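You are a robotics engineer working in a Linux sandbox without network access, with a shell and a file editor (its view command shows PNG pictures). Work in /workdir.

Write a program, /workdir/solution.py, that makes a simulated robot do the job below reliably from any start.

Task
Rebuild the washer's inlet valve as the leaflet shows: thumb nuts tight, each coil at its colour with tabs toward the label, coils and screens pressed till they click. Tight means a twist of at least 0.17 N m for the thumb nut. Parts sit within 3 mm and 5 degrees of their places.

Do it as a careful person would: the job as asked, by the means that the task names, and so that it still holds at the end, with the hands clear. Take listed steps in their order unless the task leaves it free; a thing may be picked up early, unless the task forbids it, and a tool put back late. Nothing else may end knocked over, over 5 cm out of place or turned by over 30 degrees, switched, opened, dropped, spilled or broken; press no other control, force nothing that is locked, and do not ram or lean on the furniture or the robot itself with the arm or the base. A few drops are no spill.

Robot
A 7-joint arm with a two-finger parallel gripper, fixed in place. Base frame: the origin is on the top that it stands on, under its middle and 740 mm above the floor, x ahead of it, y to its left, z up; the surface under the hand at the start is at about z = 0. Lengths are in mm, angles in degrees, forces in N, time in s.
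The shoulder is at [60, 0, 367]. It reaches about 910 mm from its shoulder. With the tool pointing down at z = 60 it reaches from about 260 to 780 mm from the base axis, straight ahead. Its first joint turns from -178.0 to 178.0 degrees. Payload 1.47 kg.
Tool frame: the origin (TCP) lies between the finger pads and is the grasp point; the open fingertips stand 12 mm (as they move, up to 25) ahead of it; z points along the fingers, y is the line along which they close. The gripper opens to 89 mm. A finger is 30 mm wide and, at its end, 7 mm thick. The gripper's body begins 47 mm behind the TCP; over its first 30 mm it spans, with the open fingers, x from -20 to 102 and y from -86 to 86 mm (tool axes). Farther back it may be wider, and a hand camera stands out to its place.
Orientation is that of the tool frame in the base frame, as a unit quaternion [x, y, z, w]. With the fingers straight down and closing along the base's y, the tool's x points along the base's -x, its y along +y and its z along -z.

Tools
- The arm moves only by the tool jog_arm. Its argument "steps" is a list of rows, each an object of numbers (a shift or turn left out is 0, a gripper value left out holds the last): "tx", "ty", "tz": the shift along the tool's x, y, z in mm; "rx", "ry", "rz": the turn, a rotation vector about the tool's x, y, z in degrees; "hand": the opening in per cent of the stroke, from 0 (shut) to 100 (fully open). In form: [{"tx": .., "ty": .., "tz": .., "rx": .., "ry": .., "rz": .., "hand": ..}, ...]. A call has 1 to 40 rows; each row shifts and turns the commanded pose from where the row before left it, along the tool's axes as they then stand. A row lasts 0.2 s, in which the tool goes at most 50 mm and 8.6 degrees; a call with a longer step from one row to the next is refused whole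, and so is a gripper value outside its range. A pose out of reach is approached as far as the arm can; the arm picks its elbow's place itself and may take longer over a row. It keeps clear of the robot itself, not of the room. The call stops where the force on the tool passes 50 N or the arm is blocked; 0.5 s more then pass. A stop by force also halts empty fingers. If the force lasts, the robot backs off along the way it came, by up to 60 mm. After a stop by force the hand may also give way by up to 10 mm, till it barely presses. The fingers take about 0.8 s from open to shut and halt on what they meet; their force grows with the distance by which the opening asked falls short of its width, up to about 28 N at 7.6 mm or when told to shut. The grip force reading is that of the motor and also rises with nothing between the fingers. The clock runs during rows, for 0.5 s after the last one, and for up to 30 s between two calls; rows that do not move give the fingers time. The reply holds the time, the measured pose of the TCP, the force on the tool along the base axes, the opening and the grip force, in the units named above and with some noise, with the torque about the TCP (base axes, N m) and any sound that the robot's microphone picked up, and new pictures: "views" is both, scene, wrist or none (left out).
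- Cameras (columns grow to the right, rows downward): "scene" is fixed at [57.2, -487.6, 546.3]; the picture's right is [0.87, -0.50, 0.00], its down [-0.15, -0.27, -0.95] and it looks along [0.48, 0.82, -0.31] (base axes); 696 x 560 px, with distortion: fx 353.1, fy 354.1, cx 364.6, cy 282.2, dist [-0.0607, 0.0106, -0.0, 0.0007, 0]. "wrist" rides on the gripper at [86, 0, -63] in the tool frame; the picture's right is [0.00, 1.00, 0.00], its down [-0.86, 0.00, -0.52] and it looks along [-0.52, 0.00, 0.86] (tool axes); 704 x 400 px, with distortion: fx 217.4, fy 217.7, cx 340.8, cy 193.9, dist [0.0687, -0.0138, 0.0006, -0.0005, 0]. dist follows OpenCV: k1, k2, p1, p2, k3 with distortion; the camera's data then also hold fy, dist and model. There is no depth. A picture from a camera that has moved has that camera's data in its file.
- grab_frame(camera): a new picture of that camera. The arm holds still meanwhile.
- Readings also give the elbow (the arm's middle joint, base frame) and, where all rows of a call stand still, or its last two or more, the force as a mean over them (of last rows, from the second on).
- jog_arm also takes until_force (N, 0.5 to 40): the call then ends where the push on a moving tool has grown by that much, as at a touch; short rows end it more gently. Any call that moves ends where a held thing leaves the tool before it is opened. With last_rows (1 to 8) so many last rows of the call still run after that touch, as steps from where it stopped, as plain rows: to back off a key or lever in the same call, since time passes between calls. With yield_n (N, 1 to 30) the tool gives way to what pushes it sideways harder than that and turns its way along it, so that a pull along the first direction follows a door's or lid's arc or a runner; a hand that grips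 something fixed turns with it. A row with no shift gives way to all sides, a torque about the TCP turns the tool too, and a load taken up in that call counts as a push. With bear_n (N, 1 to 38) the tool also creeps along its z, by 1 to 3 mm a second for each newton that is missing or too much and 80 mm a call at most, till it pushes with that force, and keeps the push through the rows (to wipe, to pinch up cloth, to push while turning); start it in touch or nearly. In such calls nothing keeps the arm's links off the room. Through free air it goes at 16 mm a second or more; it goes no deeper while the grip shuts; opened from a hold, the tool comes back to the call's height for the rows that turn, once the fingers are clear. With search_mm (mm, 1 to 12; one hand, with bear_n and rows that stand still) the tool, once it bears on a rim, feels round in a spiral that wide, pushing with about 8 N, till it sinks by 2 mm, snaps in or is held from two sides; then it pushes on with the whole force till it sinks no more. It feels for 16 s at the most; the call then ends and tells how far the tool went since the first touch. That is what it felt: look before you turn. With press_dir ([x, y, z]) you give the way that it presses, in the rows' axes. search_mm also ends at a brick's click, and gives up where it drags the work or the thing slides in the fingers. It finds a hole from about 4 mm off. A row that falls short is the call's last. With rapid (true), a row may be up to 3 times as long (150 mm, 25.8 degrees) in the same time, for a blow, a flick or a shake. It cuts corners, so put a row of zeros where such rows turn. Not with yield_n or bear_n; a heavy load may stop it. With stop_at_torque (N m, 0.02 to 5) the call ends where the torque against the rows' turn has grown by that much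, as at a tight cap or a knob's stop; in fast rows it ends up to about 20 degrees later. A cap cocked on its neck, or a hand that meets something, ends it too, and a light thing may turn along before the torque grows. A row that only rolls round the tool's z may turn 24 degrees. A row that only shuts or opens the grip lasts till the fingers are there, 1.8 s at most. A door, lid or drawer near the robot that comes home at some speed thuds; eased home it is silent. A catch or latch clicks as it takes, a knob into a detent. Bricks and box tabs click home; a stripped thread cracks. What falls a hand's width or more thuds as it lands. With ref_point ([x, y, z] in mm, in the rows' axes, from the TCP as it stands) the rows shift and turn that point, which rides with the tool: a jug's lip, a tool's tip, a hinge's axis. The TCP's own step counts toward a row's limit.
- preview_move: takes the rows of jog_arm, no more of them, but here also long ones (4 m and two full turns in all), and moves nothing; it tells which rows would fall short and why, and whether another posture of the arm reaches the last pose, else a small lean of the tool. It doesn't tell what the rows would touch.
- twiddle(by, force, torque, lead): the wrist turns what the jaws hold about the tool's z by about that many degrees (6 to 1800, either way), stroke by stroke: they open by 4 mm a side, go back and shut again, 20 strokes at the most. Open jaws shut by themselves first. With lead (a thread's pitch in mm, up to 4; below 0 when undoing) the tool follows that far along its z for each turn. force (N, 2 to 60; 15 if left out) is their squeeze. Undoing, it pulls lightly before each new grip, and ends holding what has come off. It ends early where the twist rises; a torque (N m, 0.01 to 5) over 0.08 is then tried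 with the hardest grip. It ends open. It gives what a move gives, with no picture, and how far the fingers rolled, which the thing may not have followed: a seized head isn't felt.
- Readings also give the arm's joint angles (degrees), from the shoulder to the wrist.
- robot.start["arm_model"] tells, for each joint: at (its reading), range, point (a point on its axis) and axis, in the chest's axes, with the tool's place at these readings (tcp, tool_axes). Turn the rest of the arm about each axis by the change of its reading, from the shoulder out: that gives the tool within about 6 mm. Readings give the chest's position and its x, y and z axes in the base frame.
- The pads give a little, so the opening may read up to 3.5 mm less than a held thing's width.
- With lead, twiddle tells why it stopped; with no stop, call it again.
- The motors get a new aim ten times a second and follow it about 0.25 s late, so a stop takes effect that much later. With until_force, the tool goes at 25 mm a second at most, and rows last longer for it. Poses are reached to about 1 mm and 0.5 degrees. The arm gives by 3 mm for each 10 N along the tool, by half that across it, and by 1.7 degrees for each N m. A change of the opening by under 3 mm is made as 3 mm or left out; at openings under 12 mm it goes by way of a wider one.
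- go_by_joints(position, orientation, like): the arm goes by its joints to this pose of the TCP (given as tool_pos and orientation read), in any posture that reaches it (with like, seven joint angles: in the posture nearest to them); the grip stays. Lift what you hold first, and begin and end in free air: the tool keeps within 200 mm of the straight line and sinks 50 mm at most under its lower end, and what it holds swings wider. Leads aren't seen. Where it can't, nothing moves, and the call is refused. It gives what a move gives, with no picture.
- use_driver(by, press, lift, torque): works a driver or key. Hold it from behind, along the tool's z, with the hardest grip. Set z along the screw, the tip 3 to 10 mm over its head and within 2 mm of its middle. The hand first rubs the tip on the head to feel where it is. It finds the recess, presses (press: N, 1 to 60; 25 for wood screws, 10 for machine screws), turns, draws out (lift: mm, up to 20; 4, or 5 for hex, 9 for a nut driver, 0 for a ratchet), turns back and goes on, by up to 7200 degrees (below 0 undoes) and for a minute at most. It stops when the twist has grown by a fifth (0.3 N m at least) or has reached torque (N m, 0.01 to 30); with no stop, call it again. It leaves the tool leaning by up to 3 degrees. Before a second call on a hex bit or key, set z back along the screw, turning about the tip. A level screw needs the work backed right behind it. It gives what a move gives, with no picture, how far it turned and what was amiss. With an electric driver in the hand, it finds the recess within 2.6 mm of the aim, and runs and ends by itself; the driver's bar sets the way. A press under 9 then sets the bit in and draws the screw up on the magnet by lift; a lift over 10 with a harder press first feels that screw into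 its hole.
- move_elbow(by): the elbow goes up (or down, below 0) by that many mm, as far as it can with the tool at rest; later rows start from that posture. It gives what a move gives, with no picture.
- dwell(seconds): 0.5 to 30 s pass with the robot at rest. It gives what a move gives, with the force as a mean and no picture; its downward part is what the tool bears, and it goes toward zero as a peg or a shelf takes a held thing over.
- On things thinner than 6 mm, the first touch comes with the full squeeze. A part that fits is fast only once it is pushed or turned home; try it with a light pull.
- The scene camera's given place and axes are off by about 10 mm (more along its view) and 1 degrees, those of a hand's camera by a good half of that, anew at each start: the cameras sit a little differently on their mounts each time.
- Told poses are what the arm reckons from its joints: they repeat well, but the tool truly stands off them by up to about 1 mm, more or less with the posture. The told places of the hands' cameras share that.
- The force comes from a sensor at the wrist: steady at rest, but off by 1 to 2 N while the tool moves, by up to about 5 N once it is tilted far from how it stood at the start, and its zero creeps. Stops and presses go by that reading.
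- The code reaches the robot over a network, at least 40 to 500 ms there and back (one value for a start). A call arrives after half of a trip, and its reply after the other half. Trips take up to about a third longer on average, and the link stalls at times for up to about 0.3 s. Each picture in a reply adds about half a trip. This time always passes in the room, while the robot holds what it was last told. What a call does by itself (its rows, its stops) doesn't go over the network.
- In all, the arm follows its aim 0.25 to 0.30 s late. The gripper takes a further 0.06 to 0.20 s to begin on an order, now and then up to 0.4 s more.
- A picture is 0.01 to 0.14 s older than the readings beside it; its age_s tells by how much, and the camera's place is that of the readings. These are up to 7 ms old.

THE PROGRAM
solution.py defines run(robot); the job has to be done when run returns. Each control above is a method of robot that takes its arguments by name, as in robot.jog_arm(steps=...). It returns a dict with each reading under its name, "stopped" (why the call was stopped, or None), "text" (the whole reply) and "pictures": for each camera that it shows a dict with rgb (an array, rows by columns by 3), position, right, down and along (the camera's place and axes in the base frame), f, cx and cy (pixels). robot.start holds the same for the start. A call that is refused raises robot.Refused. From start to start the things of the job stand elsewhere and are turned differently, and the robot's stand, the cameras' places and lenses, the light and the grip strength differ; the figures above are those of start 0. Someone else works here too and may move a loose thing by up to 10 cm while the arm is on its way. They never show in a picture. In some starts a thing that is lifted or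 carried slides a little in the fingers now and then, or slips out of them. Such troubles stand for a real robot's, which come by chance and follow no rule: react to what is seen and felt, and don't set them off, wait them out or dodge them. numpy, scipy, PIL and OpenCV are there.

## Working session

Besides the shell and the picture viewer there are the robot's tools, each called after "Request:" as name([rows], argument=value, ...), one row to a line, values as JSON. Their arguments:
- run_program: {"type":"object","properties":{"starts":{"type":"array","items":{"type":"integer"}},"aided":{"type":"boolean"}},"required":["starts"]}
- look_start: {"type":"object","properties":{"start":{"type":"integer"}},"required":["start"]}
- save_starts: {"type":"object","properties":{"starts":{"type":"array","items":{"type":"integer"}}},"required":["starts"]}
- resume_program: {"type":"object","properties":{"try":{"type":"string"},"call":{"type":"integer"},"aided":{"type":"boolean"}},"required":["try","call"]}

Start 0 reads:
time_s: 0.0
tool_pos: [186.0, 441.8, 331.1]
orientation: [-0.001, 1.0, 0.0, 0.0]
force: [0.0, 0.0, 0.0]
wrist_torque: [0.0, 0.0, 0.0]
gripper_width: 88.7
finger_force: 0.0
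joint angles: [67.6, -2.0, 6.5, 118.5, 0.2, 63.5, -106.2]
elbow: [71.0, 41.0, 662.0]
chest position: [0.2, 0.1, 367.0]
chest axes: [[1.0, -0.0003, 0.0], [0.0003, 1.0, 0.0], [0.0, 0.0, 1.0]]
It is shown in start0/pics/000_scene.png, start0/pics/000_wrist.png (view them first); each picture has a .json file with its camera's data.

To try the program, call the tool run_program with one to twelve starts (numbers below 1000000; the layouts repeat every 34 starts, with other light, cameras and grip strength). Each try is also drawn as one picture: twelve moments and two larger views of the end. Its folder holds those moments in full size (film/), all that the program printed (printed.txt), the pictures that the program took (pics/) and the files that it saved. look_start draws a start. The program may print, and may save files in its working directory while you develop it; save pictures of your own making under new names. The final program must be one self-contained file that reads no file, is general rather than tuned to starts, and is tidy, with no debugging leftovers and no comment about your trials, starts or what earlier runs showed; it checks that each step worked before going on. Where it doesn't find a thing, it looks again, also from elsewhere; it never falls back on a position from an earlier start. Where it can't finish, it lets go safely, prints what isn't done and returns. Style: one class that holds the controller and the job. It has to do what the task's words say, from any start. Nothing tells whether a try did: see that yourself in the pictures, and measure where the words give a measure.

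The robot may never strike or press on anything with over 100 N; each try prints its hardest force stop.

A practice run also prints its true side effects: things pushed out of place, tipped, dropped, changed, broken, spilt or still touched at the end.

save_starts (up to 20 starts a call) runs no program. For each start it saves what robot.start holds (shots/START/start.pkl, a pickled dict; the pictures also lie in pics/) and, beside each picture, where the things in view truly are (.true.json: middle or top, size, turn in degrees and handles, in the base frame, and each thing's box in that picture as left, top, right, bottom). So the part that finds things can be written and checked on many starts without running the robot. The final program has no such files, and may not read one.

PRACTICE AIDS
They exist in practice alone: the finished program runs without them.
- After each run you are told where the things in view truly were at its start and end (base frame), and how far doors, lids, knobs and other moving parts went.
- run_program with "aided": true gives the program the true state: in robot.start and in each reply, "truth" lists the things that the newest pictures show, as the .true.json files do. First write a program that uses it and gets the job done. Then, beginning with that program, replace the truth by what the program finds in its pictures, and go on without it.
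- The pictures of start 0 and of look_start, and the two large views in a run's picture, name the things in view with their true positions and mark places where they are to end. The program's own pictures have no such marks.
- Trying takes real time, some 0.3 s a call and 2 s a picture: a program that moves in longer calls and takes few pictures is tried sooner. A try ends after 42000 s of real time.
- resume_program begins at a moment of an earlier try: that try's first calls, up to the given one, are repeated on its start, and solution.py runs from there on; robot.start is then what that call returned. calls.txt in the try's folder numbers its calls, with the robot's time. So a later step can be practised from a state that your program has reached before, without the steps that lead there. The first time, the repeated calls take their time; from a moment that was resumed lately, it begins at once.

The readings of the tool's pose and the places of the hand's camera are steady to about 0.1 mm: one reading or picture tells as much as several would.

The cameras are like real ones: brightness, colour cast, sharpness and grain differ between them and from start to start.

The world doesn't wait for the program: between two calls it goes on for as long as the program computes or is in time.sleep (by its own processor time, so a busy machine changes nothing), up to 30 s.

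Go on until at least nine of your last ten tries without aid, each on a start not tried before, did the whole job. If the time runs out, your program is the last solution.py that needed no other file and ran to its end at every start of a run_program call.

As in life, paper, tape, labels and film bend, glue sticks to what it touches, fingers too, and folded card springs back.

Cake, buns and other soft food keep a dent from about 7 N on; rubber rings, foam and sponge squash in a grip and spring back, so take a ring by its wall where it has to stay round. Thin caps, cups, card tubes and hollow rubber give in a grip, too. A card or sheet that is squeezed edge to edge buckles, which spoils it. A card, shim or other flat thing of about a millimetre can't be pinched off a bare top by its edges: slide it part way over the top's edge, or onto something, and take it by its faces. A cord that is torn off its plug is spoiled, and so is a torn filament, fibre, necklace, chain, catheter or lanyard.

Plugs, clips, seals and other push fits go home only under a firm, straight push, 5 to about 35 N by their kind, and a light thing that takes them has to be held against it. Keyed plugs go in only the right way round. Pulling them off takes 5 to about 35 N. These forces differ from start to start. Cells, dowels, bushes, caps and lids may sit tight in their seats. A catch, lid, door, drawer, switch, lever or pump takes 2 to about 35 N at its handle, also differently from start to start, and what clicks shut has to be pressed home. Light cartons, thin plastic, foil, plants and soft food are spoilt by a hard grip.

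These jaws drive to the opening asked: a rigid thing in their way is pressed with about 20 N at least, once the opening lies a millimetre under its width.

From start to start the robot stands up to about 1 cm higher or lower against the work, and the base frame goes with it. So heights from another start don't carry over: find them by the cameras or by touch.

```bash
cd /workdir && ls -laR . | head -50 && cat start0/pics/*.json
```

```text
.:
total 16
drwxr-xr-x  4 agent agent 4096 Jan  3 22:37 .
drwxr-xr-x 22 root  root  4096 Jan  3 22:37 ..
drwxr-xr-x  2 agent agent 4096 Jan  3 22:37 pics
drwxr-xr-x  3 agent agent 4096 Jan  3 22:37 start0

./pics:
total 8
drwxr-xr-x 2 agent agent 4096 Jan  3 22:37 .
drwxr-xr-x 4 agent agent 4096 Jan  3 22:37 ..

./start0:
total 12
drwxr-xr-x 3 agent agent 4096 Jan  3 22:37 .
drwxr-xr-x 4 agent agent 4096 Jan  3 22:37 ..
drwxr-xr-x 2 agent agent 4096 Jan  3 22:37 pics

./start0/pics:
total 1096
drwxr-xr-x 2 agent agent   4096 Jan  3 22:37 .
drwxr-xr-x 3 agent agent   4096 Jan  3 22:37 ..
-rw-r--r-- 1 agent agent    269 Jan  1  1970 000_scene.json
-rw-r--r-- 1 agent agent 652429 Jan  1  1970 000_scene.png
-rw-r--r-- 1 agent agent    268 Jan  1  1970 000_wrist.json
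-rw-r--r-- 1 agent agent 446904 Jan  1  1970 000_wrist.png
{"position": [57.2, -487.6, 546.3], "right": [0.8654, -0.5011, 0.0], "down": [-0.155, -0.2677, -0.951], "along": [0.4766, 0.8229, -0.3093], "f": 353.1, "cx": 364.6, "cy": 282.2, "fy": 354.1, "dist": [-0.0607, 0.0106, -0.0, 0.0007, 0], "model": "radial", "age_s": 0.081}{"position": [99.4, 441.9, 395.6], "right": [-0.0026, 1.0, 0.0009], "down": [0.856, 0.0019, 0.5169], "along": [0.5168, 0.0022, -0.856], "f": 217.4, "cx": 340.8, "cy": 193.9, "fy": 217.7, "dist": [0.0687, -0.0138, 0.0006, -0.0005, 0], "model": "radial", "age_s": 0.076}
```

View /workdir/start0/pics/000_scene.png

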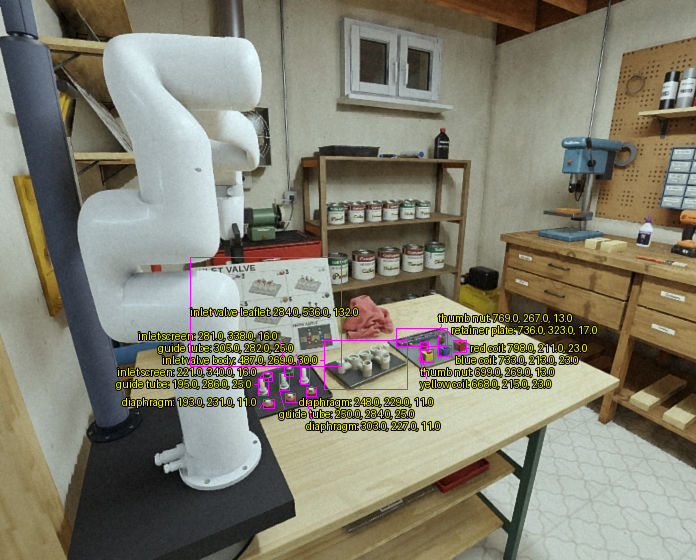

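View /workdir/start0/pics/000_wrist.png

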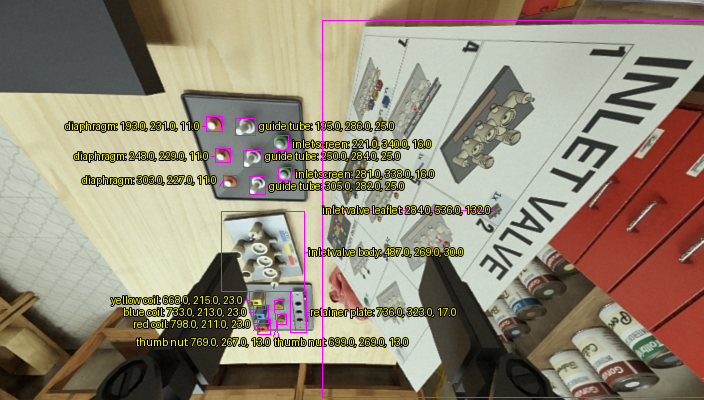

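Request:
save_starts(starts=[0,1,2,3,4,5,6,7,8,9,10,11,12,13,14,15,16,17,18,19])

```text
shots/0: start.pkl, pics/000_scene.true.json, pics/000_wrist.true.json
shots/1: start.pkl, pics/000_scene.true.json, pics/000_wrist.true.json
shots/2: start.pkl, pics/000_scene.true.json, pics/000_wrist.true.json
shots/3: start.pkl, pics/000_scene.true.json, pics/000_wrist.true.json
shots/4: start.pkl, pics/000_scene.true.json, pics/000_wrist.true.json
shots/5: start.pkl, pics/000_scene.true.json, pics/000_wrist.true.json
shots/6: start.pkl, pics/000_scene.true.json, pics/000_wrist.true.json
shots/7: start.pkl, pics/000_scene.true.json, pics/000_wrist.true.json
shots/8: start.pkl, pics/000_scene.true.json, pics/000_wrist.true.json
shots/9: start.pkl, pics/000_scene.true.json, pics/000_wrist.true.json
shots/10: start.pkl, pics/000_scene.true.json, pics/000_wrist.true.json
shots/11: start.pkl, pics/000_scene.true.json, pics/000_wrist.true.json
shots/12: start.pkl, pics/000_scene.true.json, pics/000_wrist.true.json
shots/13: start.pkl, pics/000_scene.true.json, pics/000_wrist.true.json
shots/14: start.pkl, pics/000_scene.true.json, pics/000_wrist.true.json
shots/15: start.pkl, pics/000_scene.true.json, pics/000_wrist.true.json
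shots/16: start.pkl, pics/000_scene.true.json, pics/000_wrist.true.json
shots/17: start.pkl, pics/000_scene.true.json, pics/000_wrist.true.json
shots/18: start.pkl, pics/000_scene.true.json, pics/000_wrist.true.json
shots/19: start.pkl, pics/000_scene.true.json, pics/000_wrist.true.json
```

Request:
look_start(start=1)

```text
time_s: 0.0
tool_pos: [421.5, 328.1, 325.5]
orientation: [0.0, 1.0, 0.0, 0.0]
force: [0.0, 0.0, 0.0]
wrist_torque: [0.0, 0.0, 0.0]
gripper_width: 88.8
finger_force: 0.1
joint angles: [35.1, 3.7, 7.3, 112.9, -0.5, 63.4, -137.4]
elbow: [114.1, 46.1, 656.1]
chest position: [-0.0, -0.0, 367.0]
chest axes: [[1.0, 0.0, 0.0], [0.0, 1.0, 0.0], [0.0, 0.0, 1.0]]
pictures: runs/002_start1/pics/000_scene.png, runs/002_start1/pics/000_wrist.png
```

```bash
cd /workdir && ls -R shots/0 runs; cat shots/0/pics/000_scene.true.json; echo; python3 -c "
import pickle
d=pickle.load(open('shots/0/start.pkl','rb'))
for k,v in d.items():
    if k=='pictures':
        for c,p in v.items():
            print(c,{a:(b.shape if hasattr(b,'shape') else b) for a,b in p.items()})
    else: print(k,v)
"; nproc; free -g; python3 -c "import cv2,scipy,numpy,sys; print(cv2.__version__,scipy.__version__,numpy.__version__,sys.version)"; pip list 2>/dev/null
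```

```text
runs:
002_start1

runs/002_start1:
pics

runs/002_start1/pics:
000_scene.json
000_scene.png
000_wrist.json
000_wrist.png

shots/0:
pics
start.pkl

shots/0/pics:
000_scene.json
000_scene.png
000_scene.true.json
000_wrist.json
000_wrist.png
000_wrist.true.json
{"time_s": 0.0, "things": [{"name": "inlet valve body", "centre": [487.0, 269.0, 30.0], "size": [200.0, 134.0, 61.0], "yaw": -173.0, "tilt": 0, "foot_top_z": [0.0, 61.0], "box": [324, 340, 407, 389]}, {"name": "diaphragm", "centre": [193.0, 231.0, 11.0], "size": [24.0, 24.0, 13.0], "yaw": -2.0, "tilt": 0, "foot_top_z": [5.0, 18.0], "box": [263, 399, 274, 408]}, {"name": "guide tube", "centre": [195.0, 286.0, 25.0], "size": [25.0, 24.0, 40.0], "yaw": -2.0, "tilt": 0, "foot_top_z": [5.0, 45.0], "box": [258, 378, 268, 395]}, {"name": "diaphragm", "centre": [248.0, 229.0, 11.0], "size": [24.0, 24.0, 13.0], "yaw": -2.0, "tilt": 0, "foot_top_z": [5.0, 18.0], "box": [285, 393, 295, 402]}, {"name": "guide tube", "centre": [250.0, 284.0, 25.0], "size": [25.0, 24.0, 40.0], "yaw": -2.0, "tilt": 0, "foot_top_z": [5.0, 45.0], "box": [279, 373, 289, 390]}, {"name": "diaphragm", "centre": [303.0, 227.0, 11.0], "size": [24.0, 24.0, 13.0], "yaw": -2.0, "tilt": 0, "foot_top_z": [5.0, 18.0], "box": [306, 387, 316, 396]}, {"name": "guide tube", "centre": [305.0, 282.0, 25.0], "size": [25.0, 24.0, 40.0], "yaw": -2.0, "tilt": 0, "foot_top_z": [5.0, 45.0], "box": [300, 367, 309, 384]}, {"name": "retainer plate", "centre": [736.0, 323.0, 17.0], "size": [186.0, 34.0, 8.0], "yaw": -2.0, "tilt": 0, "foot_top_z": [13.0, 21.0], "box": [396, 328, 447, 346]}, {"name": "thumb nut", "centre": [699.0, 269.0, 13.0], "size": [23.0, 22.0, 17.0], "yaw": -2.0, "tilt": 0, "foot_top_z": [5.0, 22.0], "box": [420, 342, 428, 350]}, {"name": "thumb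 nut", "centre": [769.0, 267.0, 13.0], "size": [23.0, 22.0, 17.0], "yaw": -2.0, "tilt": 0, "foot_top_z": [5.0, 22.0], "box": [438, 337, 445, 345]}, {"name": "red coil", "centre": [798.0, 211.0, 23.0], "size": [27.0, 28.0, 36.0], "yaw": -2.0, "tilt": 0, "foot_top_z": [5.0, 41.0], "box": [453, 340, 466, 352]}, {"name": "yellow coil", "centre": [668.0, 215.0, 23.0], "size": [27.0, 28.0, 36.0], "yaw": -2.0, "tilt": 0, "foot_top_z": [5.0, 41.0], "box": [420, 349, 433, 362]}, {"name": "blue coil", "centre": [733.0, 213.0, 23.0], "size": [27.0, 28.0, 36.0], "yaw": -2.0, "tilt": 0, "foot_top_z": [5.0, 41.0], "box": [438, 345, 451, 356]}, {"name": "inlet screen", "centre": [221.0, 340.0, 16.0], "size": [25.0, 24.0, 23.0], "yaw": -2.0, "tilt": 0, "foot_top_z": [5.0, 28.0], "box": [263, 372, 272, 381]}, {"name": "inlet screen", "centre": [281.0, 338.0, 16.0], "size": [25.0, 24.0, 23.0], "yaw": -2.0, "tilt": 0, "foot_top_z": [5.0, 28.0], "box": [284, 366, 293, 376]}, {"name": "inlet valve leaflet", "centre": [284.0, 536.0, 132.0], "size": [420.0, 193.0, 265.0], "yaw": -10.0, "tilt": 0, "foot_top_z": [0.0, 265.0], "box": [190, 257, 341, 366]}]}
stopped None
text time_s: 0.0
tool_pos: [186.0, 441.8, 331.1]
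orientation: [-0.001, 1.0, 0.0, 0.0]
force: [0.0, 0.0, 0.0]
wrist_torque: [0.0, 0.0, 0.0]
gripper_width: 88.7
finger_force: 0.0
joint angles: [67.6, -2.0, 6.5, 118.5, 0.2, 63.5, -106.2]
elbow: [71.0, 41.0, 662.0]
chest position: [0.2, 0.1, 367.0]
chest axes: [[1.0, -0.0003, 0.0], [0.0003, 1.0, 0.0], [0.0, 0.0, 1.0]]
time_s 0.0
tool_pos [186.0, 441.8, 331.1]
orientation [-0.001, 1.0, 0.0, 0.0]
force [0.0, 0.0, 0.0]
wrist_torque [0.0, 0.0, 0.0]
gripper_width 88.7
finger_force 0.0
joint angles [67.6, -2.0, 6.5, 118.5, 0.2, 63.5, -106.2]
elbow [71.0, 41.0, 662.0]
chest position [0.2, 0.1, 367.0]
chest axes [[1.0, -0.0003, 0.0], [0.0003, 1.0, 0.0], [0.0, 0.0, 1.0]]
scene {'position': (3,), 'right': (3,), 'down': (3,), 'along': (3,), 'f': 353.1, 'cx': 364.6, 'cy': 282.2, 'fy': 354.1, 'dist': (5,), 'model': 'radial', 'age_s': 0.081, 'rgb': (560, 696, 3)}
wrist {'position': (3,), 'right': (3,), 'down': (3,), 'along': (3,), 'f': 217.4, 'cx': 340.8, 'cy': 193.9, 'fy': 217.7, 'dist': (5,), 'model': 'radial', 'age_s': 0.076, 'rgb': (400, 704, 3)}
arm_model {'at': [67.57, -1.96, 6.47, 118.49, 0.23, 63.47, -106.21], 'range': [[-175.0, 175.0], [-116.0, 118.0], [-175.0, 175.0], [-3.0, 181.0], [-175.0, 175.0], [-95.0, 178.0], [-175.0, 175.0]], 'point': [[60.0, 0.0, 0.0], [60.0, 0.0, 0.0], [56.2, -9.3, 292.9], [70.6, 41.2, 294.6], [164.7, 369.0, 210.9], [164.7, 369.0, 210.9], [185.8, 442.0, 113.9]], 'axis': [[0.0, 0.0, 1.0], [-0.9244, 0.3815, 0.0], [-0.013, -0.0316, 0.9994], [-0.9614, 0.2751, -0.0038], [0.2477, 0.8596, -0.4469], [-0.9609, 0.2768, -0.0002], [0.0002, -0.0003, -1.0]], 'slides': [False, False, False, False, False, False, False], 'tcp': [185.8, 441.9, -35.9], 'tool_axes': [[-1.0, -0.0024, -0.0002], [-0.0024, 1.0, -0.0003], [0.0002, -0.0003, -1.0]]}
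2
               total        used        free      shared  buff/cache   available
Mem:               3           0           3           0           0           3
Swap:              0           0           0
4.12.0 1.16.1 2.3.5 3.13.15 (main, Aug  5 2026, 12:25:43) [GCC 15.3.0]
```

Request:
save_starts(starts=[20,21,22,23,24,25,26,27,28,29,30,31,32,33])

```text
shots/20: start.pkl, pics/000_scene.true.json, pics/000_wrist.true.json
shots/21: start.pkl, pics/000_scene.true.json, pics/000_wrist.true.json
shots/22: start.pkl, pics/000_scene.true.json, pics/000_wrist.true.json
shots/23: start.pkl, pics/000_scene.true.json, pics/000_wrist.true.json
shots/24: start.pkl, pics/000_scene.true.json, pics/000_wrist.true.json
shots/25: start.pkl, pics/000_scene.true.json, pics/000_wrist.true.json
shots/26: start.pkl, pics/000_scene.true.json, pics/000_wrist.true.json
shots/27: start.pkl, pics/000_scene.true.json, pics/000_wrist.true.json
shots/28: start.pkl, pics/000_scene.true.json, pics/000_wrist.true.json
shots/29: start.pkl, pics/000_scene.true.json, pics/000_wrist.true.json
shots/30: start.pkl, pics/000_scene.true.json, pics/000_wrist.true.json
shots/31: start.pkl, pics/000_scene.true.json, pics/000_wrist.true.json
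shots/32: start.pkl, pics/000_scene.true.json, pics/000_wrist.true.json
shots/33: start.pkl, pics/000_scene.true.json, pics/000_wrist.true.json
```

View /workdir/runs/002_start1/pics/000_scene.png

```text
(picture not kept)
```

View /workdir/runs/002_start1/pics/000_wrist.png

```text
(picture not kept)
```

```bash
cd /workdir && cat > tab.py <<'E'
import json,pickle,numpy as np
for s in range(34):
    d=pickle.load(open(f'shots/{s}/start.pkl','rb'))
    T={}
    for c in ('scene','wrist'):
        for t in json.load(open(f'shots/{s}/pics/000_{c}.true.json'))['things']:
            T[(t['name'],tuple(t['centre']))]=t
    print('==',s,'tool',d['tool_pos'],'scene',d['pictures']['scene']['position'],d['pictures']['scene']['f'],d['pictures']['wrist']['f'], d['pictures']['wrist']['rgb'].shape, d['pictures']['scene']['rgb'].shape)
    by={}
    for (n,c),t in T.items(): by.setdefault(n,[]).append(t)
    print('   '+' | '.join(f"{n}: "+' '.join(f"({t['centre'][0]:.0f},{t['centre'][1]:.0f})" for t in ts)+(f" y{ts[0]['yaw']:.0f} z{ts[0]['foot_top_z']} s{ts[0]['size']}" if n in('inlet valve body','retainer plate','inlet valve leaflet') else '') for n,ts in by.items()))
E
python3 tab.py
```

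```text
== 0 tool [186.0, 441.8, 331.1] scene [  57.2 -487.6  546.3] 353.1 217.4 (400, 704, 3) (560, 696, 3)
   inlet valve body: (487,269) y-173 z[0.0, 61.0] s[200.0, 134.0, 61.0] | diaphragm: (193,231) (248,229) (303,227) | guide tube: (195,286) (250,284) (305,282) | retainer plate: (736,323) y-2 z[13.0, 21.0] s[186.0, 34.0, 8.0] | thumb nut: (699,269) (769,267) | red coil: (798,211) | yellow coil: (668,215) | blue coil: (733,213) | inlet screen: (221,340) (281,338) | inlet valve leaflet: (284,536) y-10 z[0.0, 265.0] s[420.0, 193.0, 265.0]
== 1 tool [421.5, 328.1, 325.5] scene [ 221.5 -636.2  701.8] 361.6 217.4 (400, 704, 3) (560, 696, 3)
   inlet valve body: (419,104) y-96 z[-4.0, 57.0] s[200.0, 134.0, 61.0] | diaphragm: (146,115) (201,116) (256,116) | guide tube: (145,170) (200,171) (255,171) | retainer plate: (687,236) y2 z[9.0, 17.0] s[186.0, 34.0, 8.0] | thumb nut: (654,180) (724,183) | red coil: (756,129) | yellow coil: (626,124) | blue coil: (691,126) | inlet screen: (170,225) (230,226) | small red t-shirt: (571,413)
== 2 tool [476.9, -10.4, 342.1] scene [ 221.8 -490.7  699.2] 345.2 217.4 (400, 704, 3) (560, 696, 3)
   inlet valve body: (522,91) y-16 z[0.0, 61.0] s[200.0, 134.0, 61.0] | diaphragm: (226,100) (281,92) (335,84) | guide tube: (234,155) (289,147) (343,138) | retainer plate: (780,145) y-8 z[13.0, 21.0] s[186.0, 34.0, 8.0] | thumb nut: (738,95) (808,86) | red coil: (830,27) | yellow coil: (701,45) | blue coil: (766,36) | inlet screen: (267,205) (326,197) | diaphragm tray: (289,147)
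== 3 tool [454.8, 280.0, 283.4] scene [218.9 644.  693. ] 338.6 217.4 (400, 704, 3) (560, 696, 3)
   inlet valve body: (353,301) y-47 z[-4.0, 57.0] s[200.0, 134.0, 61.0] | diaphragm: (504,573) (474,527) (444,481) | guide tube: (550,543) (520,497) (490,451) | retainer plate: (317,60) y-123 z[9.0, 17.0] s[186.0, 34.0, 8.0] | thumb nut: (289,120) (251,61) | red coil: (189,65) | yellow coil: (259,175) | blue coil: (224,120) | inlet screen: (582,492) (550,442) | small red t-shirt: (517,54)
== 4 tool [448.3, -116.2, 319.0] scene [ 55.2 639.2 697.1] 334.3 217.4 (400, 704, 3) (560, 696, 3)
   inlet valve body: (461,239) y64 z[-5.0, 56.0] s[200.0, 134.0, 61.0] | diaphragm: (177,198) (232,203) (286,208) | guide tube: (172,253) (227,258) (282,263) | retainer plate: (705,355) y0 z[8.0, 16.0] s[186.0, 34.0, 8.0] | thumb nut: (670,300) (740,301) | red coil: (771,246) | yellow coil: (641,245) | blue coil: (706,245) | inlet screen: (192,310) (252,315)
== 5 tool [488.2, 216.1, 284.5] scene [ 52.7 640.6 697.6] 388.5 217.4 (400, 704, 3) (560, 696, 3)
   inlet valve body: (437,294) y-94 z[-2.0, 59.0] s[200.0, 134.0, 61.0] | diaphragm: (166,203) (220,210) (275,218) | guide tube: (158,258) (213,265) (268,272) | retainer plate: (686,384) y8 z[11.0, 19.0] s[186.0, 34.0, 8.0] | thumb nut: (659,324) (728,334) | red coil: (765,283) | yellow coil: (637,266) | blue coil: (701,274) | inlet screen: (176,315) (235,323) | coil tray: (694,329)
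== 6 tool [350.4, -383.8, 283.2] scene [ 55.8 487.9 537. ] 384.5 217.4 (400, 704, 3) (560, 696, 3)
   inlet valve body: (507,-164) y-122 z[-7.0, 54.0] s[200.0, 134.0, 61.0] | diaphragm: (664,-406) (635,-359) (606,-313) | guide tube: (618,-435) (588,-389) (559,-342) | retainer plate: (272,11) y113 z[6.0, 14.0] s[186.0, 34.0, 8.0] | thumb nut: (336,1) (309,65) | red coil: (348,114) | yellow coil: (399,-6) | blue coil: (373,54) | inlet screen: (558,-443) (526,-393) | inlet valve leaflet: (420,-515) y123 z[-7.0, 258.0] s[420.0, 193.0, 265.0]
== 7 tool [517.5, -133.1, 268.0] scene [226.1 638.5 701.7] 317.5 217.4 (400, 704, 3) (560, 696, 3)
   inlet valve body: (520,-145) y15 z[-2.0, 59.0] s[200.0, 134.0, 61.0] | diaphragm: (769,-317) (730,-278) (691,-239) | guide tube: (730,-356) (691,-317) (653,-278) | retainer plate: (297,-14) y132 z[11.0, 19.0] s[186.0, 34.0, 8.0] | thumb nut: (361,-3) (315,49) | red coil: (336,108) | yellow coil: (422,11) | blue coil: (379,59) | inlet screen: (674,-377) (631,-335) | coil tray: (338,23)
== 8 tool [463.5, 67.8, 256.8] scene [ 60.7 645.6 537.1] 319.2 217.4 (400, 704, 3) (560, 696, 3)
   inlet valve body: (562,81) y42 z[-5.0, 56.0] s[200.0, 134.0, 61.0] | diaphragm: (806,-74) (759,-46) (712,-18) | guide tube: (778,-122) (731,-93) (683,-65) | retainer plate: (279,101) y146 z[8.0, 16.0] s[186.0, 34.0, 8.0] | thumb nut: (339,128) (280,167) | red coil: (286,229) | yellow coil: (394,157) | blue coil: (340,193) | inlet screen: (728,-156) (677,-125) | coil tray: (310,147)
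== 9 tool [403.7, 294.2, 335.9] scene [ 224.6 -636.4  538.8] 373.1 217.4 (400, 704, 3) (560, 696, 3)
   inlet valve body: (526,147) y-27 z[-8.0, 53.0] s[200.0, 134.0, 61.0] | diaphragm: (232,184) (285,171) (339,157) | guide tube: (246,238) (299,224) (352,210) | retainer plate: (782,157) y-14 z[5.0, 13.0] s[186.0, 34.0, 8.0] | thumb nut: (735,113) (803,95) | red coil: (818,35) | yellow coil: (692,67) | blue coil: (755,51) | inlet screen: (284,285) (342,270) | inlet valve leaflet: (283,492) y-20 z[-8.0, 257.0] s[420.0, 193.0, 265.0]
== 10 tool [241.0, 341.8, 277.3] scene [ 217.5 -487.1  534.3] 315.7 217.4 (400, 704, 3) (560, 696, 3)
   inlet valve body: (465,236) y-135 z[-9.0, 52.0] s[200.0, 134.0, 61.0] | diaphragm: (185,151) (240,157) (294,162) | guide tube: (179,206) (234,211) (289,217) | retainer plate: (714,328) y8 z[4.0, 12.0] s[186.0, 34.0, 8.0] | thumb nut: (686,269) (755,278) | red coil: (792,227) | yellow coil: (664,210) | blue coil: (728,219) | inlet screen: (199,263) (258,269) | inlet valve leaflet: (111,451) y10 z[-9.0, 256.0] s[420.0, 193.0, 265.0]
== 11 tool [104.6, 410.0, 266.6] scene [396.2 643.3 697.5] 325.1 217.4 (400, 704, 3) (560, 696, 3)
   inlet valve body: (398,348) y11 z[-1.0, 60.0] s[200.0, 134.0, 61.0] | diaphragm: (137,272) (190,285) (244,297) | guide tube: (124,326) (178,338) (231,351) | retainer plate: (631,504) y14 z[12.0, 20.0] s[186.0, 34.0, 8.0] | thumb nut: (610,442) (678,460) | red coil: (721,414) | yellow coil: (595,382) | blue coil: (658,398) | inlet screen: (136,385) (194,399) | inlet valve leaflet: (35,548) y5 z[-1.0, 265.0] s[420.0, 193.0, 265.0]
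== 12 tool [344.2, 361.8, 256.6] scene [ 219.1 -637.3  695.5] 345.3 217.4 (400, 704, 3) (560, 696, 3)
   inlet valve body: (458,170) y-55 z[-8.0, 53.0] s[200.0, 134.0, 61.0] | diaphragm: (162,143) (217,148) (272,153) | guide tube: (157,197) (212,203) (267,208) | retainer plate: (700,319) y-1 z[5.0, 13.0] s[186.0, 34.0, 8.0] | thumb nut: (664,265) (734,264) | red coil: (763,208) | yellow coil: (633,210) | blue coil: (698,209) | inlet screen: (177,254) (236,260) | inlet valve leaflet: (165,422) y9 z[-8.0, 258.0] s[420.0, 193.0, 265.0]
== 13 tool [516.1, -138.2, 246.7] scene [399.8 637.7 536.5] 340.4 217.4 (400, 704, 3) (560, 696, 3)
   inlet valve body: (485,155) y-9 z[-6.0, 55.0] s[200.0, 134.0, 61.0] | diaphragm: (179,156) (234,150) (288,145) | guide tube: (185,211) (240,205) (294,199) | retainer plate: (728,209) y-6 z[7.0, 15.0] s[186.0, 34.0, 8.0] | thumb nut: (687,158) (757,150) | red coil: (781,92) | yellow coil: (651,106) | blue coil: (716,99) | inlet screen: (216,263) (275,257) | coil tray: (722,154)
== 14 tool [437.7, 305.7, 353.9] scene [ 402.  -486.4  702.2] 354.5 217.4 (400, 704, 3) (560, 696, 3)
   inlet valve body: (399,229) y-92 z[-3.0, 58.0] s[200.0, 134.0, 61.0] | diaphragm: (155,127) (210,134) (264,140) | guide tube: (149,182) (203,188) (258,195) | retainer plate: (670,297) y11 z[10.0, 18.0] s[186.0, 34.0, 8.0] | thumb nut: (646,237) (715,249) | red coil: (754,201) | yellow coil: (627,177) | blue coil: (691,189) | inlet screen: (167,240) (227,246) | small red t-shirt: (547,468)
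== 15 tool [180.9, -417.4, 273.4] scene [404.6 487.3 697.5] 372.1 217.4 (400, 704, 3) (560, 696, 3)
   inlet valve body: (286,-408) y-27 z[-7.0, 54.0] s[200.0, 134.0, 61.0] | diaphragm: (347,-696) (347,-641) (347,-586) | guide tube: (292,-695) (292,-640) (292,-585) | retainer plate: (242,-159) y90 z[6.0, 14.0] s[186.0, 34.0, 8.0] | thumb nut: (297,-194) (298,-124) | red coil: (353,-94) | yellow coil: (352,-224) | blue coil: (352,-159) | inlet screen: (237,-670) (237,-610) | small red t-shirt: (54,-266)
== 16 tool [449.9, 109.4, 311.1] scene [  56.9 -489.7  696.3] 346.3 217.4 (400, 704, 3) (560, 696, 3)
   inlet valve body: (482,211) y-178 z[-6.0, 55.0] s[200.0, 134.0, 61.0] | diaphragm: (188,176) (243,173) (297,169) | guide tube: (191,231) (246,228) (301,224) | retainer plate: (740,254) y-3 z[7.0, 15.0] s[186.0, 34.0, 8.0] | thumb nut: (702,201) (772,197) | red coil: (799,141) | yellow coil: (669,148) | blue coil: (734,144) | inlet screen: (220,284) (280,281) | diaphragm tray: (246,228)
== 17 tool [411.0, -41.4, 342.7] scene [ 221.9 -491.6  696.4] 341.8 217.4 (400, 704, 3) (560, 696, 3)
   inlet valve body: (465,-302) y34 z[-2.0, 59.0] s[200.0, 134.0, 61.0] | diaphragm: (755,-238) (700,-239) (645,-239) | guide tube: (756,-293) (701,-294) (646,-294) | retainer plate: (216,-353) y-179 z[11.0, 19.0] s[186.0, 34.0, 8.0] | thumb nut: (251,-298) (181,-298) | red coil: (150,-244) | yellow coil: (280,-242) | blue coil: (215,-243) | inlet screen: (731,-348) (671,-349)
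== 18 tool [221.8, 412.7, 259.8] scene [398.  492.3 533.2] 357.4 217.4 (400, 704, 3) (560, 696, 3)
   inlet valve body: (436,253) y77 z[-5.0, 56.0] s[200.0, 134.0, 61.0] | diaphragm: (158,121) (211,135) (265,148) | guide tube: (144,175) (198,188) (251,201) | retainer plate: (655,360) y14 z[8.0, 16.0] s[186.0, 34.0, 8.0] | thumb nut: (634,298) (702,315) | red coil: (744,269) | yellow coil: (618,237) | blue coil: (681,253) | inlet screen: (155,234) (213,249) | inlet valve leaflet: (87,448) y13 z[-5.0, 260.0] s[420.0, 193.0, 265.0]
== 19 tool [482.8, 228.2, 258.8] scene [ 220.7 -490.7  691.9] 328.8 217.4 (400, 704, 3) (560, 696, 3)
   inlet valve body: (512,-87) y-160 z[-7.0, 54.0] s[200.0, 134.0, 61.0] | diaphragm: (268,72) (310,36) (352,1) | guide tube: (303,114) (345,79) (388,43) | retainer plate: (758,-180) y-35 z[6.0, 14.0] s[186.0, 34.0, 8.0] | thumb nut: (698,-205) (755,-246) | red coil: (748,-308) | yellow coil: (642,-233) | blue coil: (695,-270) | inlet screen: (358,140) (404,101) | inlet valve leaflet: (499,274) y-36 z[-7.0, 258.0] s[420.0, 193.0, 265.0]
== 20 tool [449.8, -245.0, 291.2] scene [  60.1 -646.7  536.6] 319.3 217.4 (400, 704, 3) (560, 696, 3)
   inlet valve body: (330,-390) y105 z[-4.0, 57.0] s[200.0, 134.0, 61.0] | diaphragm: (352,-686) (350,-632) (347,-577) | guide tube: (297,-689) (295,-634) (292,-579) | retainer plate: (219,-152) y92 z[9.0, 17.0] s[186.0, 34.0, 8.0] | thumb nut: (275,-184) (272,-114) | red coil: (326,-82) | yellow coil: (332,-212) | blue coil: (329,-147) | inlet screen: (241,-666) (238,-606) | coil tray: (274,-149)
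== 21 tool [346.9, -346.0, 255.7] scene [403.8 639.5 691.4] 362.5 217.4 (400, 704, 3) (560, 696, 3)
   inlet valve body: (481,-132) y-145 z[-10.0, 51.0] s[200.0, 134.0, 61.0] | diaphragm: (246,53) (289,19) (333,-14) | guide tube: (279,97) (323,63) (366,29) | retainer plate: (740,-190) y-38 z[3.0, 11.0] s[186.0, 34.0, 8.0] | thumb nut: (679,-212) (734,-255) | red coil: (724,-317) | yellow coil: (621,-238) | blue coil: (673,-277) | inlet screen: (333,125) (380,88)
== 22 tool [401.0, -231.0, 345.3] scene [ 56.9 489.2 697.7] 332.6 217.4 (400, 704, 3) (560, 696, 3)
   inlet valve body: (546,-53) y132 z[-6.0, 55.0] s[200.0, 134.0, 61.0] | diaphragm: (739,-253) (699,-215) (660,-177) | guide tube: (701,-293) (661,-255) (622,-217) | retainer plate: (272,44) y132 z[7.0, 15.0] s[186.0, 34.0, 8.0] | thumb nut: (336,55) (289,107) | red coil: (310,166) | yellow coil: (397,70) | blue coil: (354,118) | inlet screen: (645,-315) (601,-274) | small red t-shirt: (226,-167)
== 23 tool [167.5, -327.0, 271.6] scene [ 400.6 -493.9  688.5] 268.5 217.4 (400, 704, 3) (560, 696, 3)
   inlet valve body: (379,-406) y23 z[-9.0, 52.0] s[200.0, 134.0, 61.0] | diaphragm: (371,-686) (368,-631) (365,-576) | guide tube: (316,-689) (313,-634) (310,-579) | retainer plate: (225,-140) y87 z[4.0, 12.0] s[186.0, 34.0, 8.0] | thumb nut: (278,-178) (282,-108) | red coil: (339,-81) | yellow coil: (331,-211) | blue coil: (335,-146) | inlet screen: (260,-667) (257,-607) | small red t-shirt: (54,-274)
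== 24 tool [468.3, 257.0, 277.5] scene [226.2 640.2 692.7] 335.8 217.4 (400, 704, 3) (560, 696, 3)
   inlet valve body: (472,218) y95 z[-9.0, 52.0] s[200.0, 134.0, 61.0] | diaphragm: (191,211) (246,208) (301,205) | guide tube: (194,266) (249,263) (304,260) | retainer plate: (730,288) y1 z[4.0, 12.0] s[186.0, 34.0, 8.0] | thumb nut: (697,232) (767,234) | red coil: (798,179) | yellow coil: (668,176) | blue coil: (733,178) | inlet screen: (222,320) (282,316) | diaphragm tray: (249,263)
== 25 tool [461.6, 28.1, 263.8] scene [223.3 490.3 693.5] 362.3 217.4 (400, 704, 3) (560, 696, 3)
   inlet valve body: (517,92) y-8 z[-7.0, 54.0] s[200.0, 134.0, 61.0] | diaphragm: (231,131) (285,121) (339,110) | guide tube: (242,185) (296,175) (349,164) | retainer plate: (784,141) y-11 z[6.0, 14.0] s[186.0, 34.0, 8.0] | thumb nut: (739,93) (808,80) | red coil: (826,20) | yellow coil: (699,45) | blue coil: (763,33) | inlet screen: (277,234) (336,223) | diaphragm tray: (296,175)
== 26 tool [300.0, 252.6, 266.5] scene [ 402. -489.  536.] 360.7 217.4 (400, 704, 3) (560, 696, 3)
   inlet valve body: (548,-55) y-133 z[-5.0, 56.0] s[200.0, 134.0, 61.0] | diaphragm: (764,-247) (725,-209) (685,-170) | guide tube: (726,-286) (686,-248) (647,-210) | retainer plate: (294,56) y127 z[8.0, 16.0] s[186.0, 34.0, 8.0] | thumb nut: (359,61) (317,117) | red coil: (343,174) | yellow coil: (421,70) | blue coil: (382,122) | inlet screen: (670,-309) (627,-267) | coil tray: (338,89)
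== 27 tool [398.5, 92.0, 342.4] scene [398.7 492.3 688.5] 361.5 217.4 (400, 704, 3) (560, 696, 3)
   inlet valve body: (354,329) y-84 z[-10.0, 51.0] s[200.0, 134.0, 61.0] | diaphragm: (111,265) (165,279) (218,293) | guide tube: (97,318) (151,332) (204,346) | retainer plate: (606,509) y15 z[3.0, 11.0] s[186.0, 34.0, 8.0] | thumb nut: (586,447) (654,465) | red coil: (697,419) | yellow coil: (571,386) | blue coil: (634,402) | inlet screen: (108,378) (166,393)
== 28 tool [407.1, -220.1, 335.0] scene [  56.9 -640.7  533.6] 331.3 217.4 (400, 704, 3) (560, 696, 3)
   inlet valve body: (399,-379) y104 z[-8.0, 53.0] s[200.0, 134.0, 61.0] | diaphragm: (461,-668) (453,-614) (445,-559) | guide tube: (407,-676) (399,-622) (390,-568) | retainer plate: (261,-137) y93 z[5.0, 13.0] s[186.0, 34.0, 8.0] | thumb nut: (318,-169) (314,-99) | red coil: (367,-66) | yellow coil: (375,-195) | blue coil: (371,-130) | inlet screen: (349,-660) (340,-601) | coil tray: (316,-134)
== 29 tool [455.8, 81.9, 300.6] scene [  59.1 -494.9  696.9] 392.6 217.4 (400, 704, 3) (560, 696, 3)
   inlet valve body: (558,27) y-19 z[-3.0, 58.0] s[200.0, 134.0, 61.0] | diaphragm: (815,-120) (768,-93) (720,-65) | guide tube: (788,-168) (740,-140) (693,-113) | retainer plate: (280,60) y147 z[10.0, 18.0] s[186.0, 34.0, 8.0] | thumb nut: (339,87) (281,125) | red coil: (286,188) | yellow coil: (394,117) | blue coil: (340,152) | inlet screen: (738,-203) (687,-173) | coil tray: (310,106)
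== 30 tool [191.1, 389.7, 258.0] scene [391.9 498.4 529.1] 381.2 217.4 (400, 704, 3) (560, 696, 3)
   inlet valve body: (216,496) y114 z[-9.0, 52.0] s[200.0, 134.0, 61.0] | diaphragm: (86,764) (97,710) (108,656) | guide tube: (140,775) (151,721) (162,667) | retainer plate: (311,252) y-82 z[4.0, 12.0] s[186.0, 34.0, 8.0] | thumb nut: (252,279) (262,209) | red coil: (212,172) | yellow coil: (193,300) | blue coil: (203,236) | inlet screen: (199,761) (211,702) | coil tray: (257,244)
== 31 tool [316.1, 262.3, 311.1] scene [ 403.8 -638.1  695. ] 355.8 217.4 (400, 704, 3) (560, 696, 3)
   inlet valve body: (569,10) y-139 z[-8.0, 53.0] s[200.0, 134.0, 61.0] | diaphragm: (800,-182) (755,-149) (711,-116) | guide tube: (767,-226) (723,-193) (679,-160) | retainer plate: (302,70) y139 z[5.0, 13.0] s[186.0, 34.0, 8.0] | thumb nut: (365,88) (313,134) | red coil: (326,196) | yellow coil: (424,110) | blue coil: (375,153) | inlet screen: (714,-255) (666,-219) | coil tray: (339,111)
== 32 tool [395.4, 264.7, 258.6] scene [  61.8 -643.7  696.2] 322.3 217.4 (400, 704, 3) (560, 696, 3)
   inlet valve body: (463,56) y1 z[-8.0, 53.0] s[200.0, 134.0, 61.0] | diaphragm: (183,76) (238,76) (293,76) | guide tube: (183,131) (238,131) (293,131) | retainer plate: (756,190) y-16 z[5.0, 13.0] s[186.0, 34.0, 8.0] | thumb nut: (707,147) (775,127) | red coil: (788,66) | yellow coil: (663,102) | blue coil: (726,84) | inlet screen: (208,186) (268,186) | inlet valve leaflet: (212,362) y6 z[-8.0, 257.0] s[420.0, 193.0, 265.0]
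== 33 tool [480.7, 233.6, 274.2] scene [ 54.3 639.2 535.5] 344.8 217.4 (400, 704, 3) (560, 696, 3)
   inlet valve body: (488,69) y148 z[-6.0, 55.0] s[200.0, 134.0, 61.0] | diaphragm: (737,226) (691,195) (646,164) | guide tube: (767,180) (722,149) (676,118) | retainer plate: (367,-174) y-138 z[7.0, 15.0] s[186.0, 34.0, 8.0] | thumb nut: (357,-110) (304,-156) | red coil: (245,-136) | yellow coil: (342,-49) | blue coil: (294,-92) | inlet screen: (778,121) (728,87) | diaphragm tray: (722,149)
```

```bash
cd /workdir && mkdir -p tmp && python3 -c "
import pickle,numpy as np,cv2
for k in range(3):
  ims=[]
  for s in range(k*12,k*12+12):
    s=min(s,33)
    d=pickle.load(open(f'shots/{s}/start.pkl','rb'))
    im=d['pictures']['scene']['rgb'][200:560,100:696].copy()
    cv2.putText(im,str(s),(5,25),0,1,(255,255,0),2)
    ims.append(im)
  M=np.vstack([np.hstack(ims[i*3:i*3+3]) for i in range(4)])
  cv2.imwrite(f'tmp/sc{k}.png',M[:,:,::-1])
"
```

```text
(no output)
```

View /workdir/tmp/sc0.png

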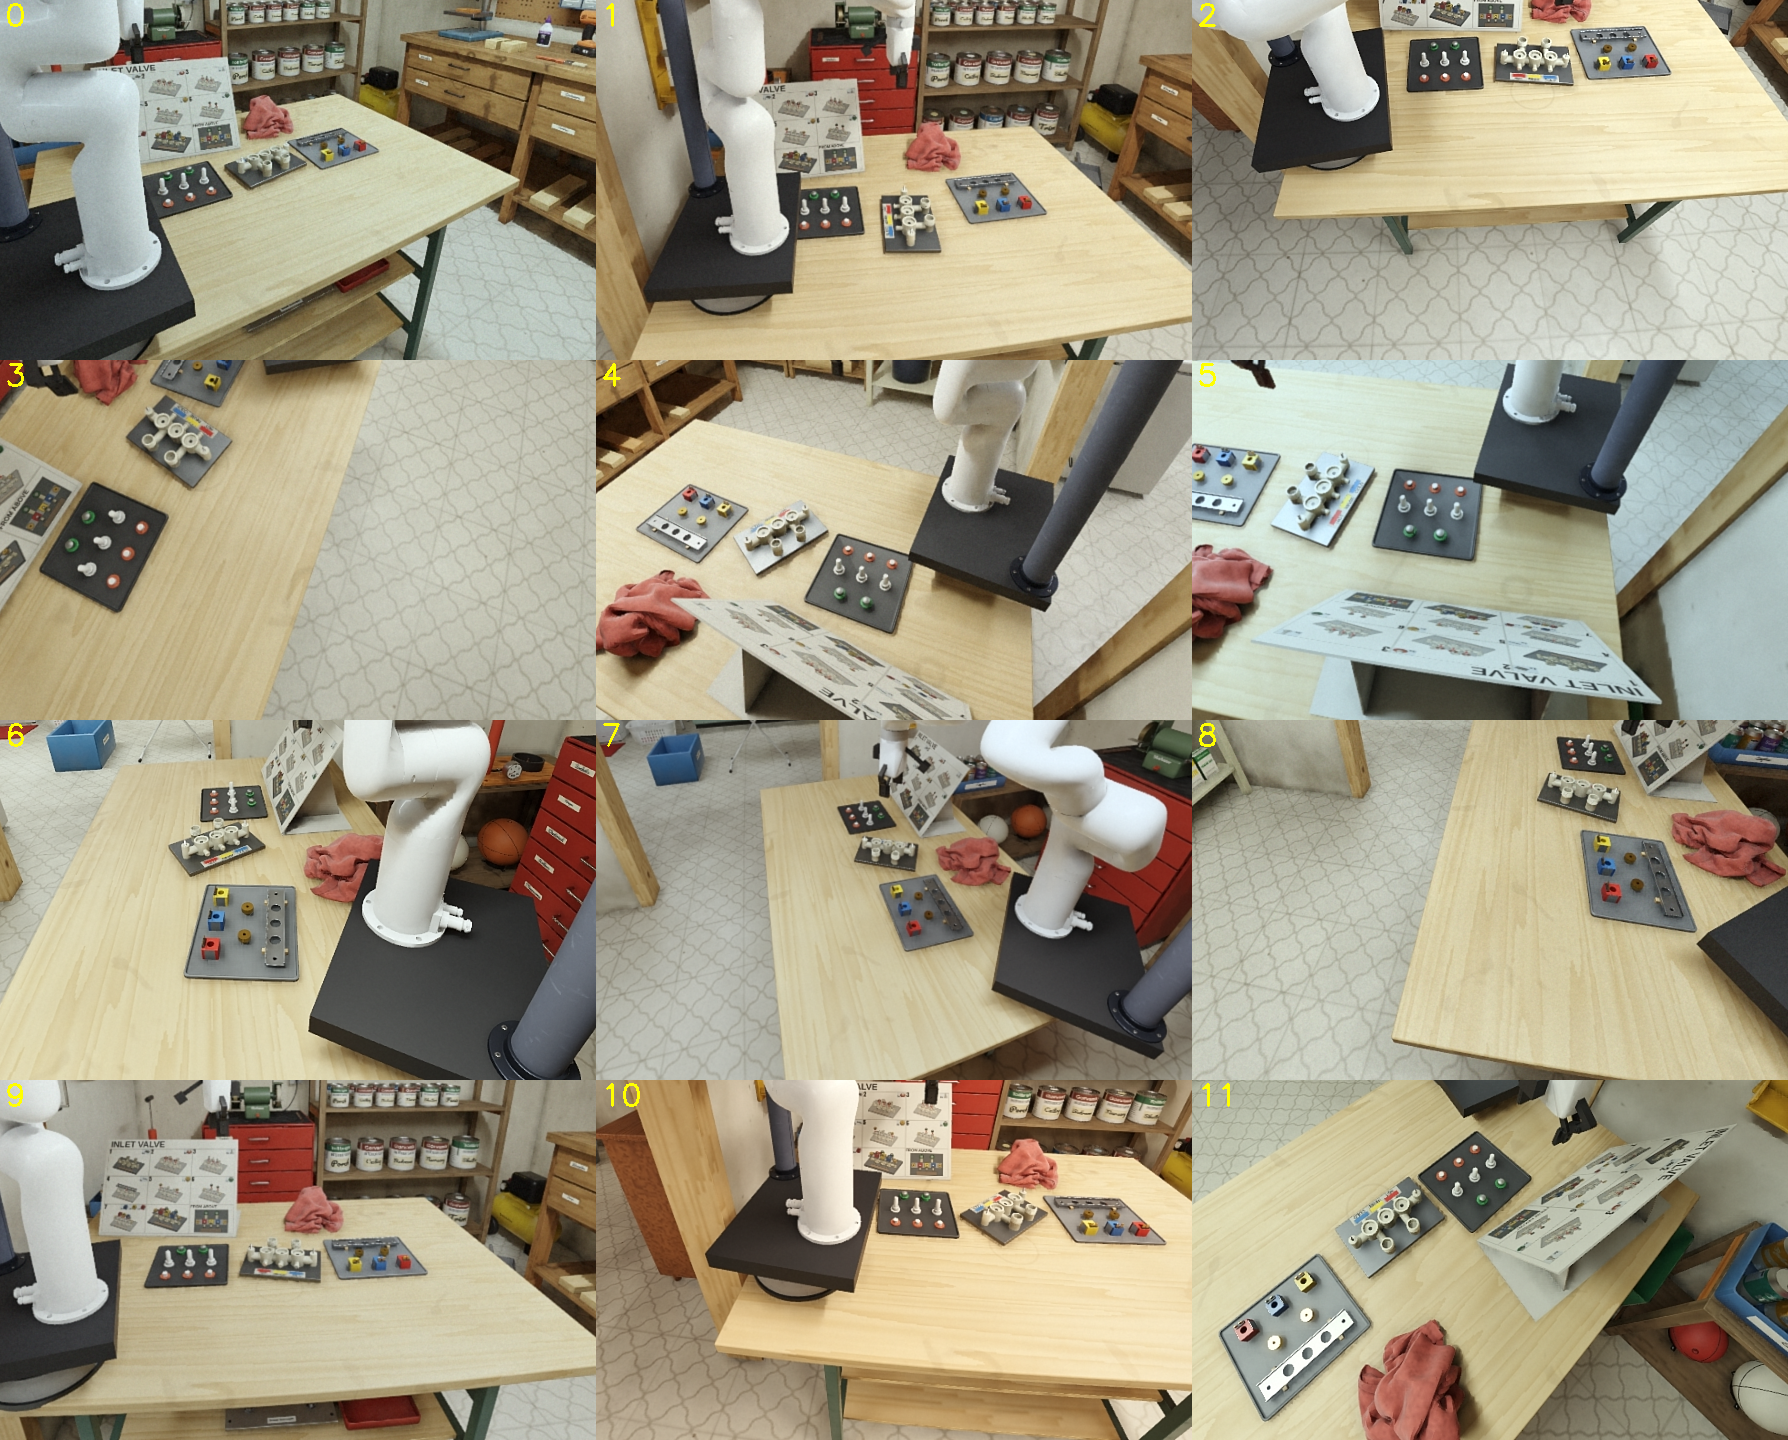

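```bash
cd /workdir && mkdir -p dev && cat > dev/base0.py <<'E'
import numpy as np, cv2, pickle, time
from scipy.spatial.transform import Rotation as Rot

def rz(a): return Rot.from_euler('z',a,degrees=True).as_matrix()
def ry(a): return Rot.from_euler('y',a,degrees=True).as_matrix()
DOWN=np.diag([-1.,1.,-1.])
def tool(yaw,lean=0):
    return rz(yaw)@ry(-lean)@DOWN
class B:
    def __init__(s,robot):
        s.r=robot; s.n=0; s.take(robot.start)
    def take(s,rep):
        s.rep=rep
        if 'tool_pos' in rep:
            s.p=np.array(rep['tool_pos'],float); s.R=Rot.from_quat(rep['orientation']).as_matrix()
        return rep
    def rows(s,p,R,step=45,ang=8,p0=None,R0=None):
        p0=s.p if p0 is None else p0; R0=s.R if R0 is None else R0
        rv=Rot.from_matrix(R0.T@R).as_rotvec(degrees=True); d=np.array(p,float)-p0
        n=int(max(1,np.ceil(np.linalg.norm(d)/step),np.ceil(np.linalg.norm(rv)/ang)))
        out=[];Rc=R0; dR=Rot.from_rotvec(rv/n,degrees=True).as_matrix()
        for i in range(n):
            t=Rc.T@d/n
            out.append(dict(zip(('tx','ty','tz','rx','ry','rz'),map(float,[*t,*(rv/n)]))))
            Rc=Rc@dR
        return out
    def jog(s,rows,**k):
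        return s.take(s.r.jog_arm(steps=rows,**k))
    def move(s,p,R=None,step=45,**k):
        R=s.R if R is None else R
        rows=s.rows(p,R,step)
        while rows:
            s.jog(rows[:40],**k); rows=rows[40:]
            if s.rep['stopped']: break
        print('move',np.round(p,1),'err',np.round(s.p-p,2),np.round(Rot.from_matrix(R.T@s.R).as_rotvec(degrees=True),2),s.rep['stopped'],s.rep['force'],s.rep['joint angles'])
        return s.rep
    def go(s,p,R,**k):
        s.take(s.r.go_by_joints(position=[float(x) for x in p],orientation=[float(x) for x in Rot.from_matrix(R).as_quat()],**k))
        print('go',np.round(p,1),'err',np.round(s.p-p,2),np.round(Rot.from_matrix(R.T@s.R).as_rotvec(degrees=True),2),s.rep['stopped'],s.rep['joint angles'],s.rep['time_s'])
    def snap(s,name,cam='wrist'):
        rep=s.r.grab_frame(camera=cam)
        d=dict(rep['pictures'][cam]); d['tool_pos']=s.p; d['tool_R']=s.R; d['truth']=rep.get('truth'); d['width']=s.rep.get('gripper_width')
        pickle.dump(d,open(f'{name}.pkl','wb'))
        return rep
    def cam_pose(s,target,dist,yaw,lean):
        R=tool(yaw,lean); a=R@np.array([-0.5168,0,0.856]); c=np.array(target,float)-a*dist
        return c-R@np.array([86,0,-63.]),R
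E
cat dev/base0.py > solution.py; cat >> solution.py <<'E'
def run(robot):
    b=B(robot)
    print([x for x in dir(robot) if not x.startswith('_')])
    print(robot.start['truth'])
    L=np.array([499,274,125.]); yaw=-36+90
    n=np.array([np.cos(np.radians(yaw)),np.sin(np.radians(yaw)),0]); u=np.array([n[1],-n[0],0])
    C=L-n*35
    b.move(b.p+[0,0,80])
    print(b.rep['text'])
    p,R=b.cam_pose(C,260,yaw,30); b.move([p[0],p[1],b.p[2]],R); b.move(p,R)
    rep=b.snap('leaf0'); print(rep.keys(), rep['text'])
    k=1
    for dz in (70,-30):
      for du in (-120,0,120):
        p,R=b.cam_pose(C+u*du+[0,0,dz]+n*dz*0.45,160,yaw,30); b.move(p,R); b.snap(f'leaf{k}'); k+=1
    b.move(b.p-n*40+[0,0,60])
    for name,T in (('valve',[512,-87,30]),('trayA',[345,79,15]),('trayB',[700,-210,15])):
        for j,(yw,lean,dist) in enumerate(((-15,0,200),(-15,-25,160),(-100,0,160))):
            p,R=b.cam_pose(T,dist,yw,lean); b.move(p,R); b.snap(f'{name}{j}')
        b.move(b.p+[0,0,60])
E
```

```text
(no output)
```

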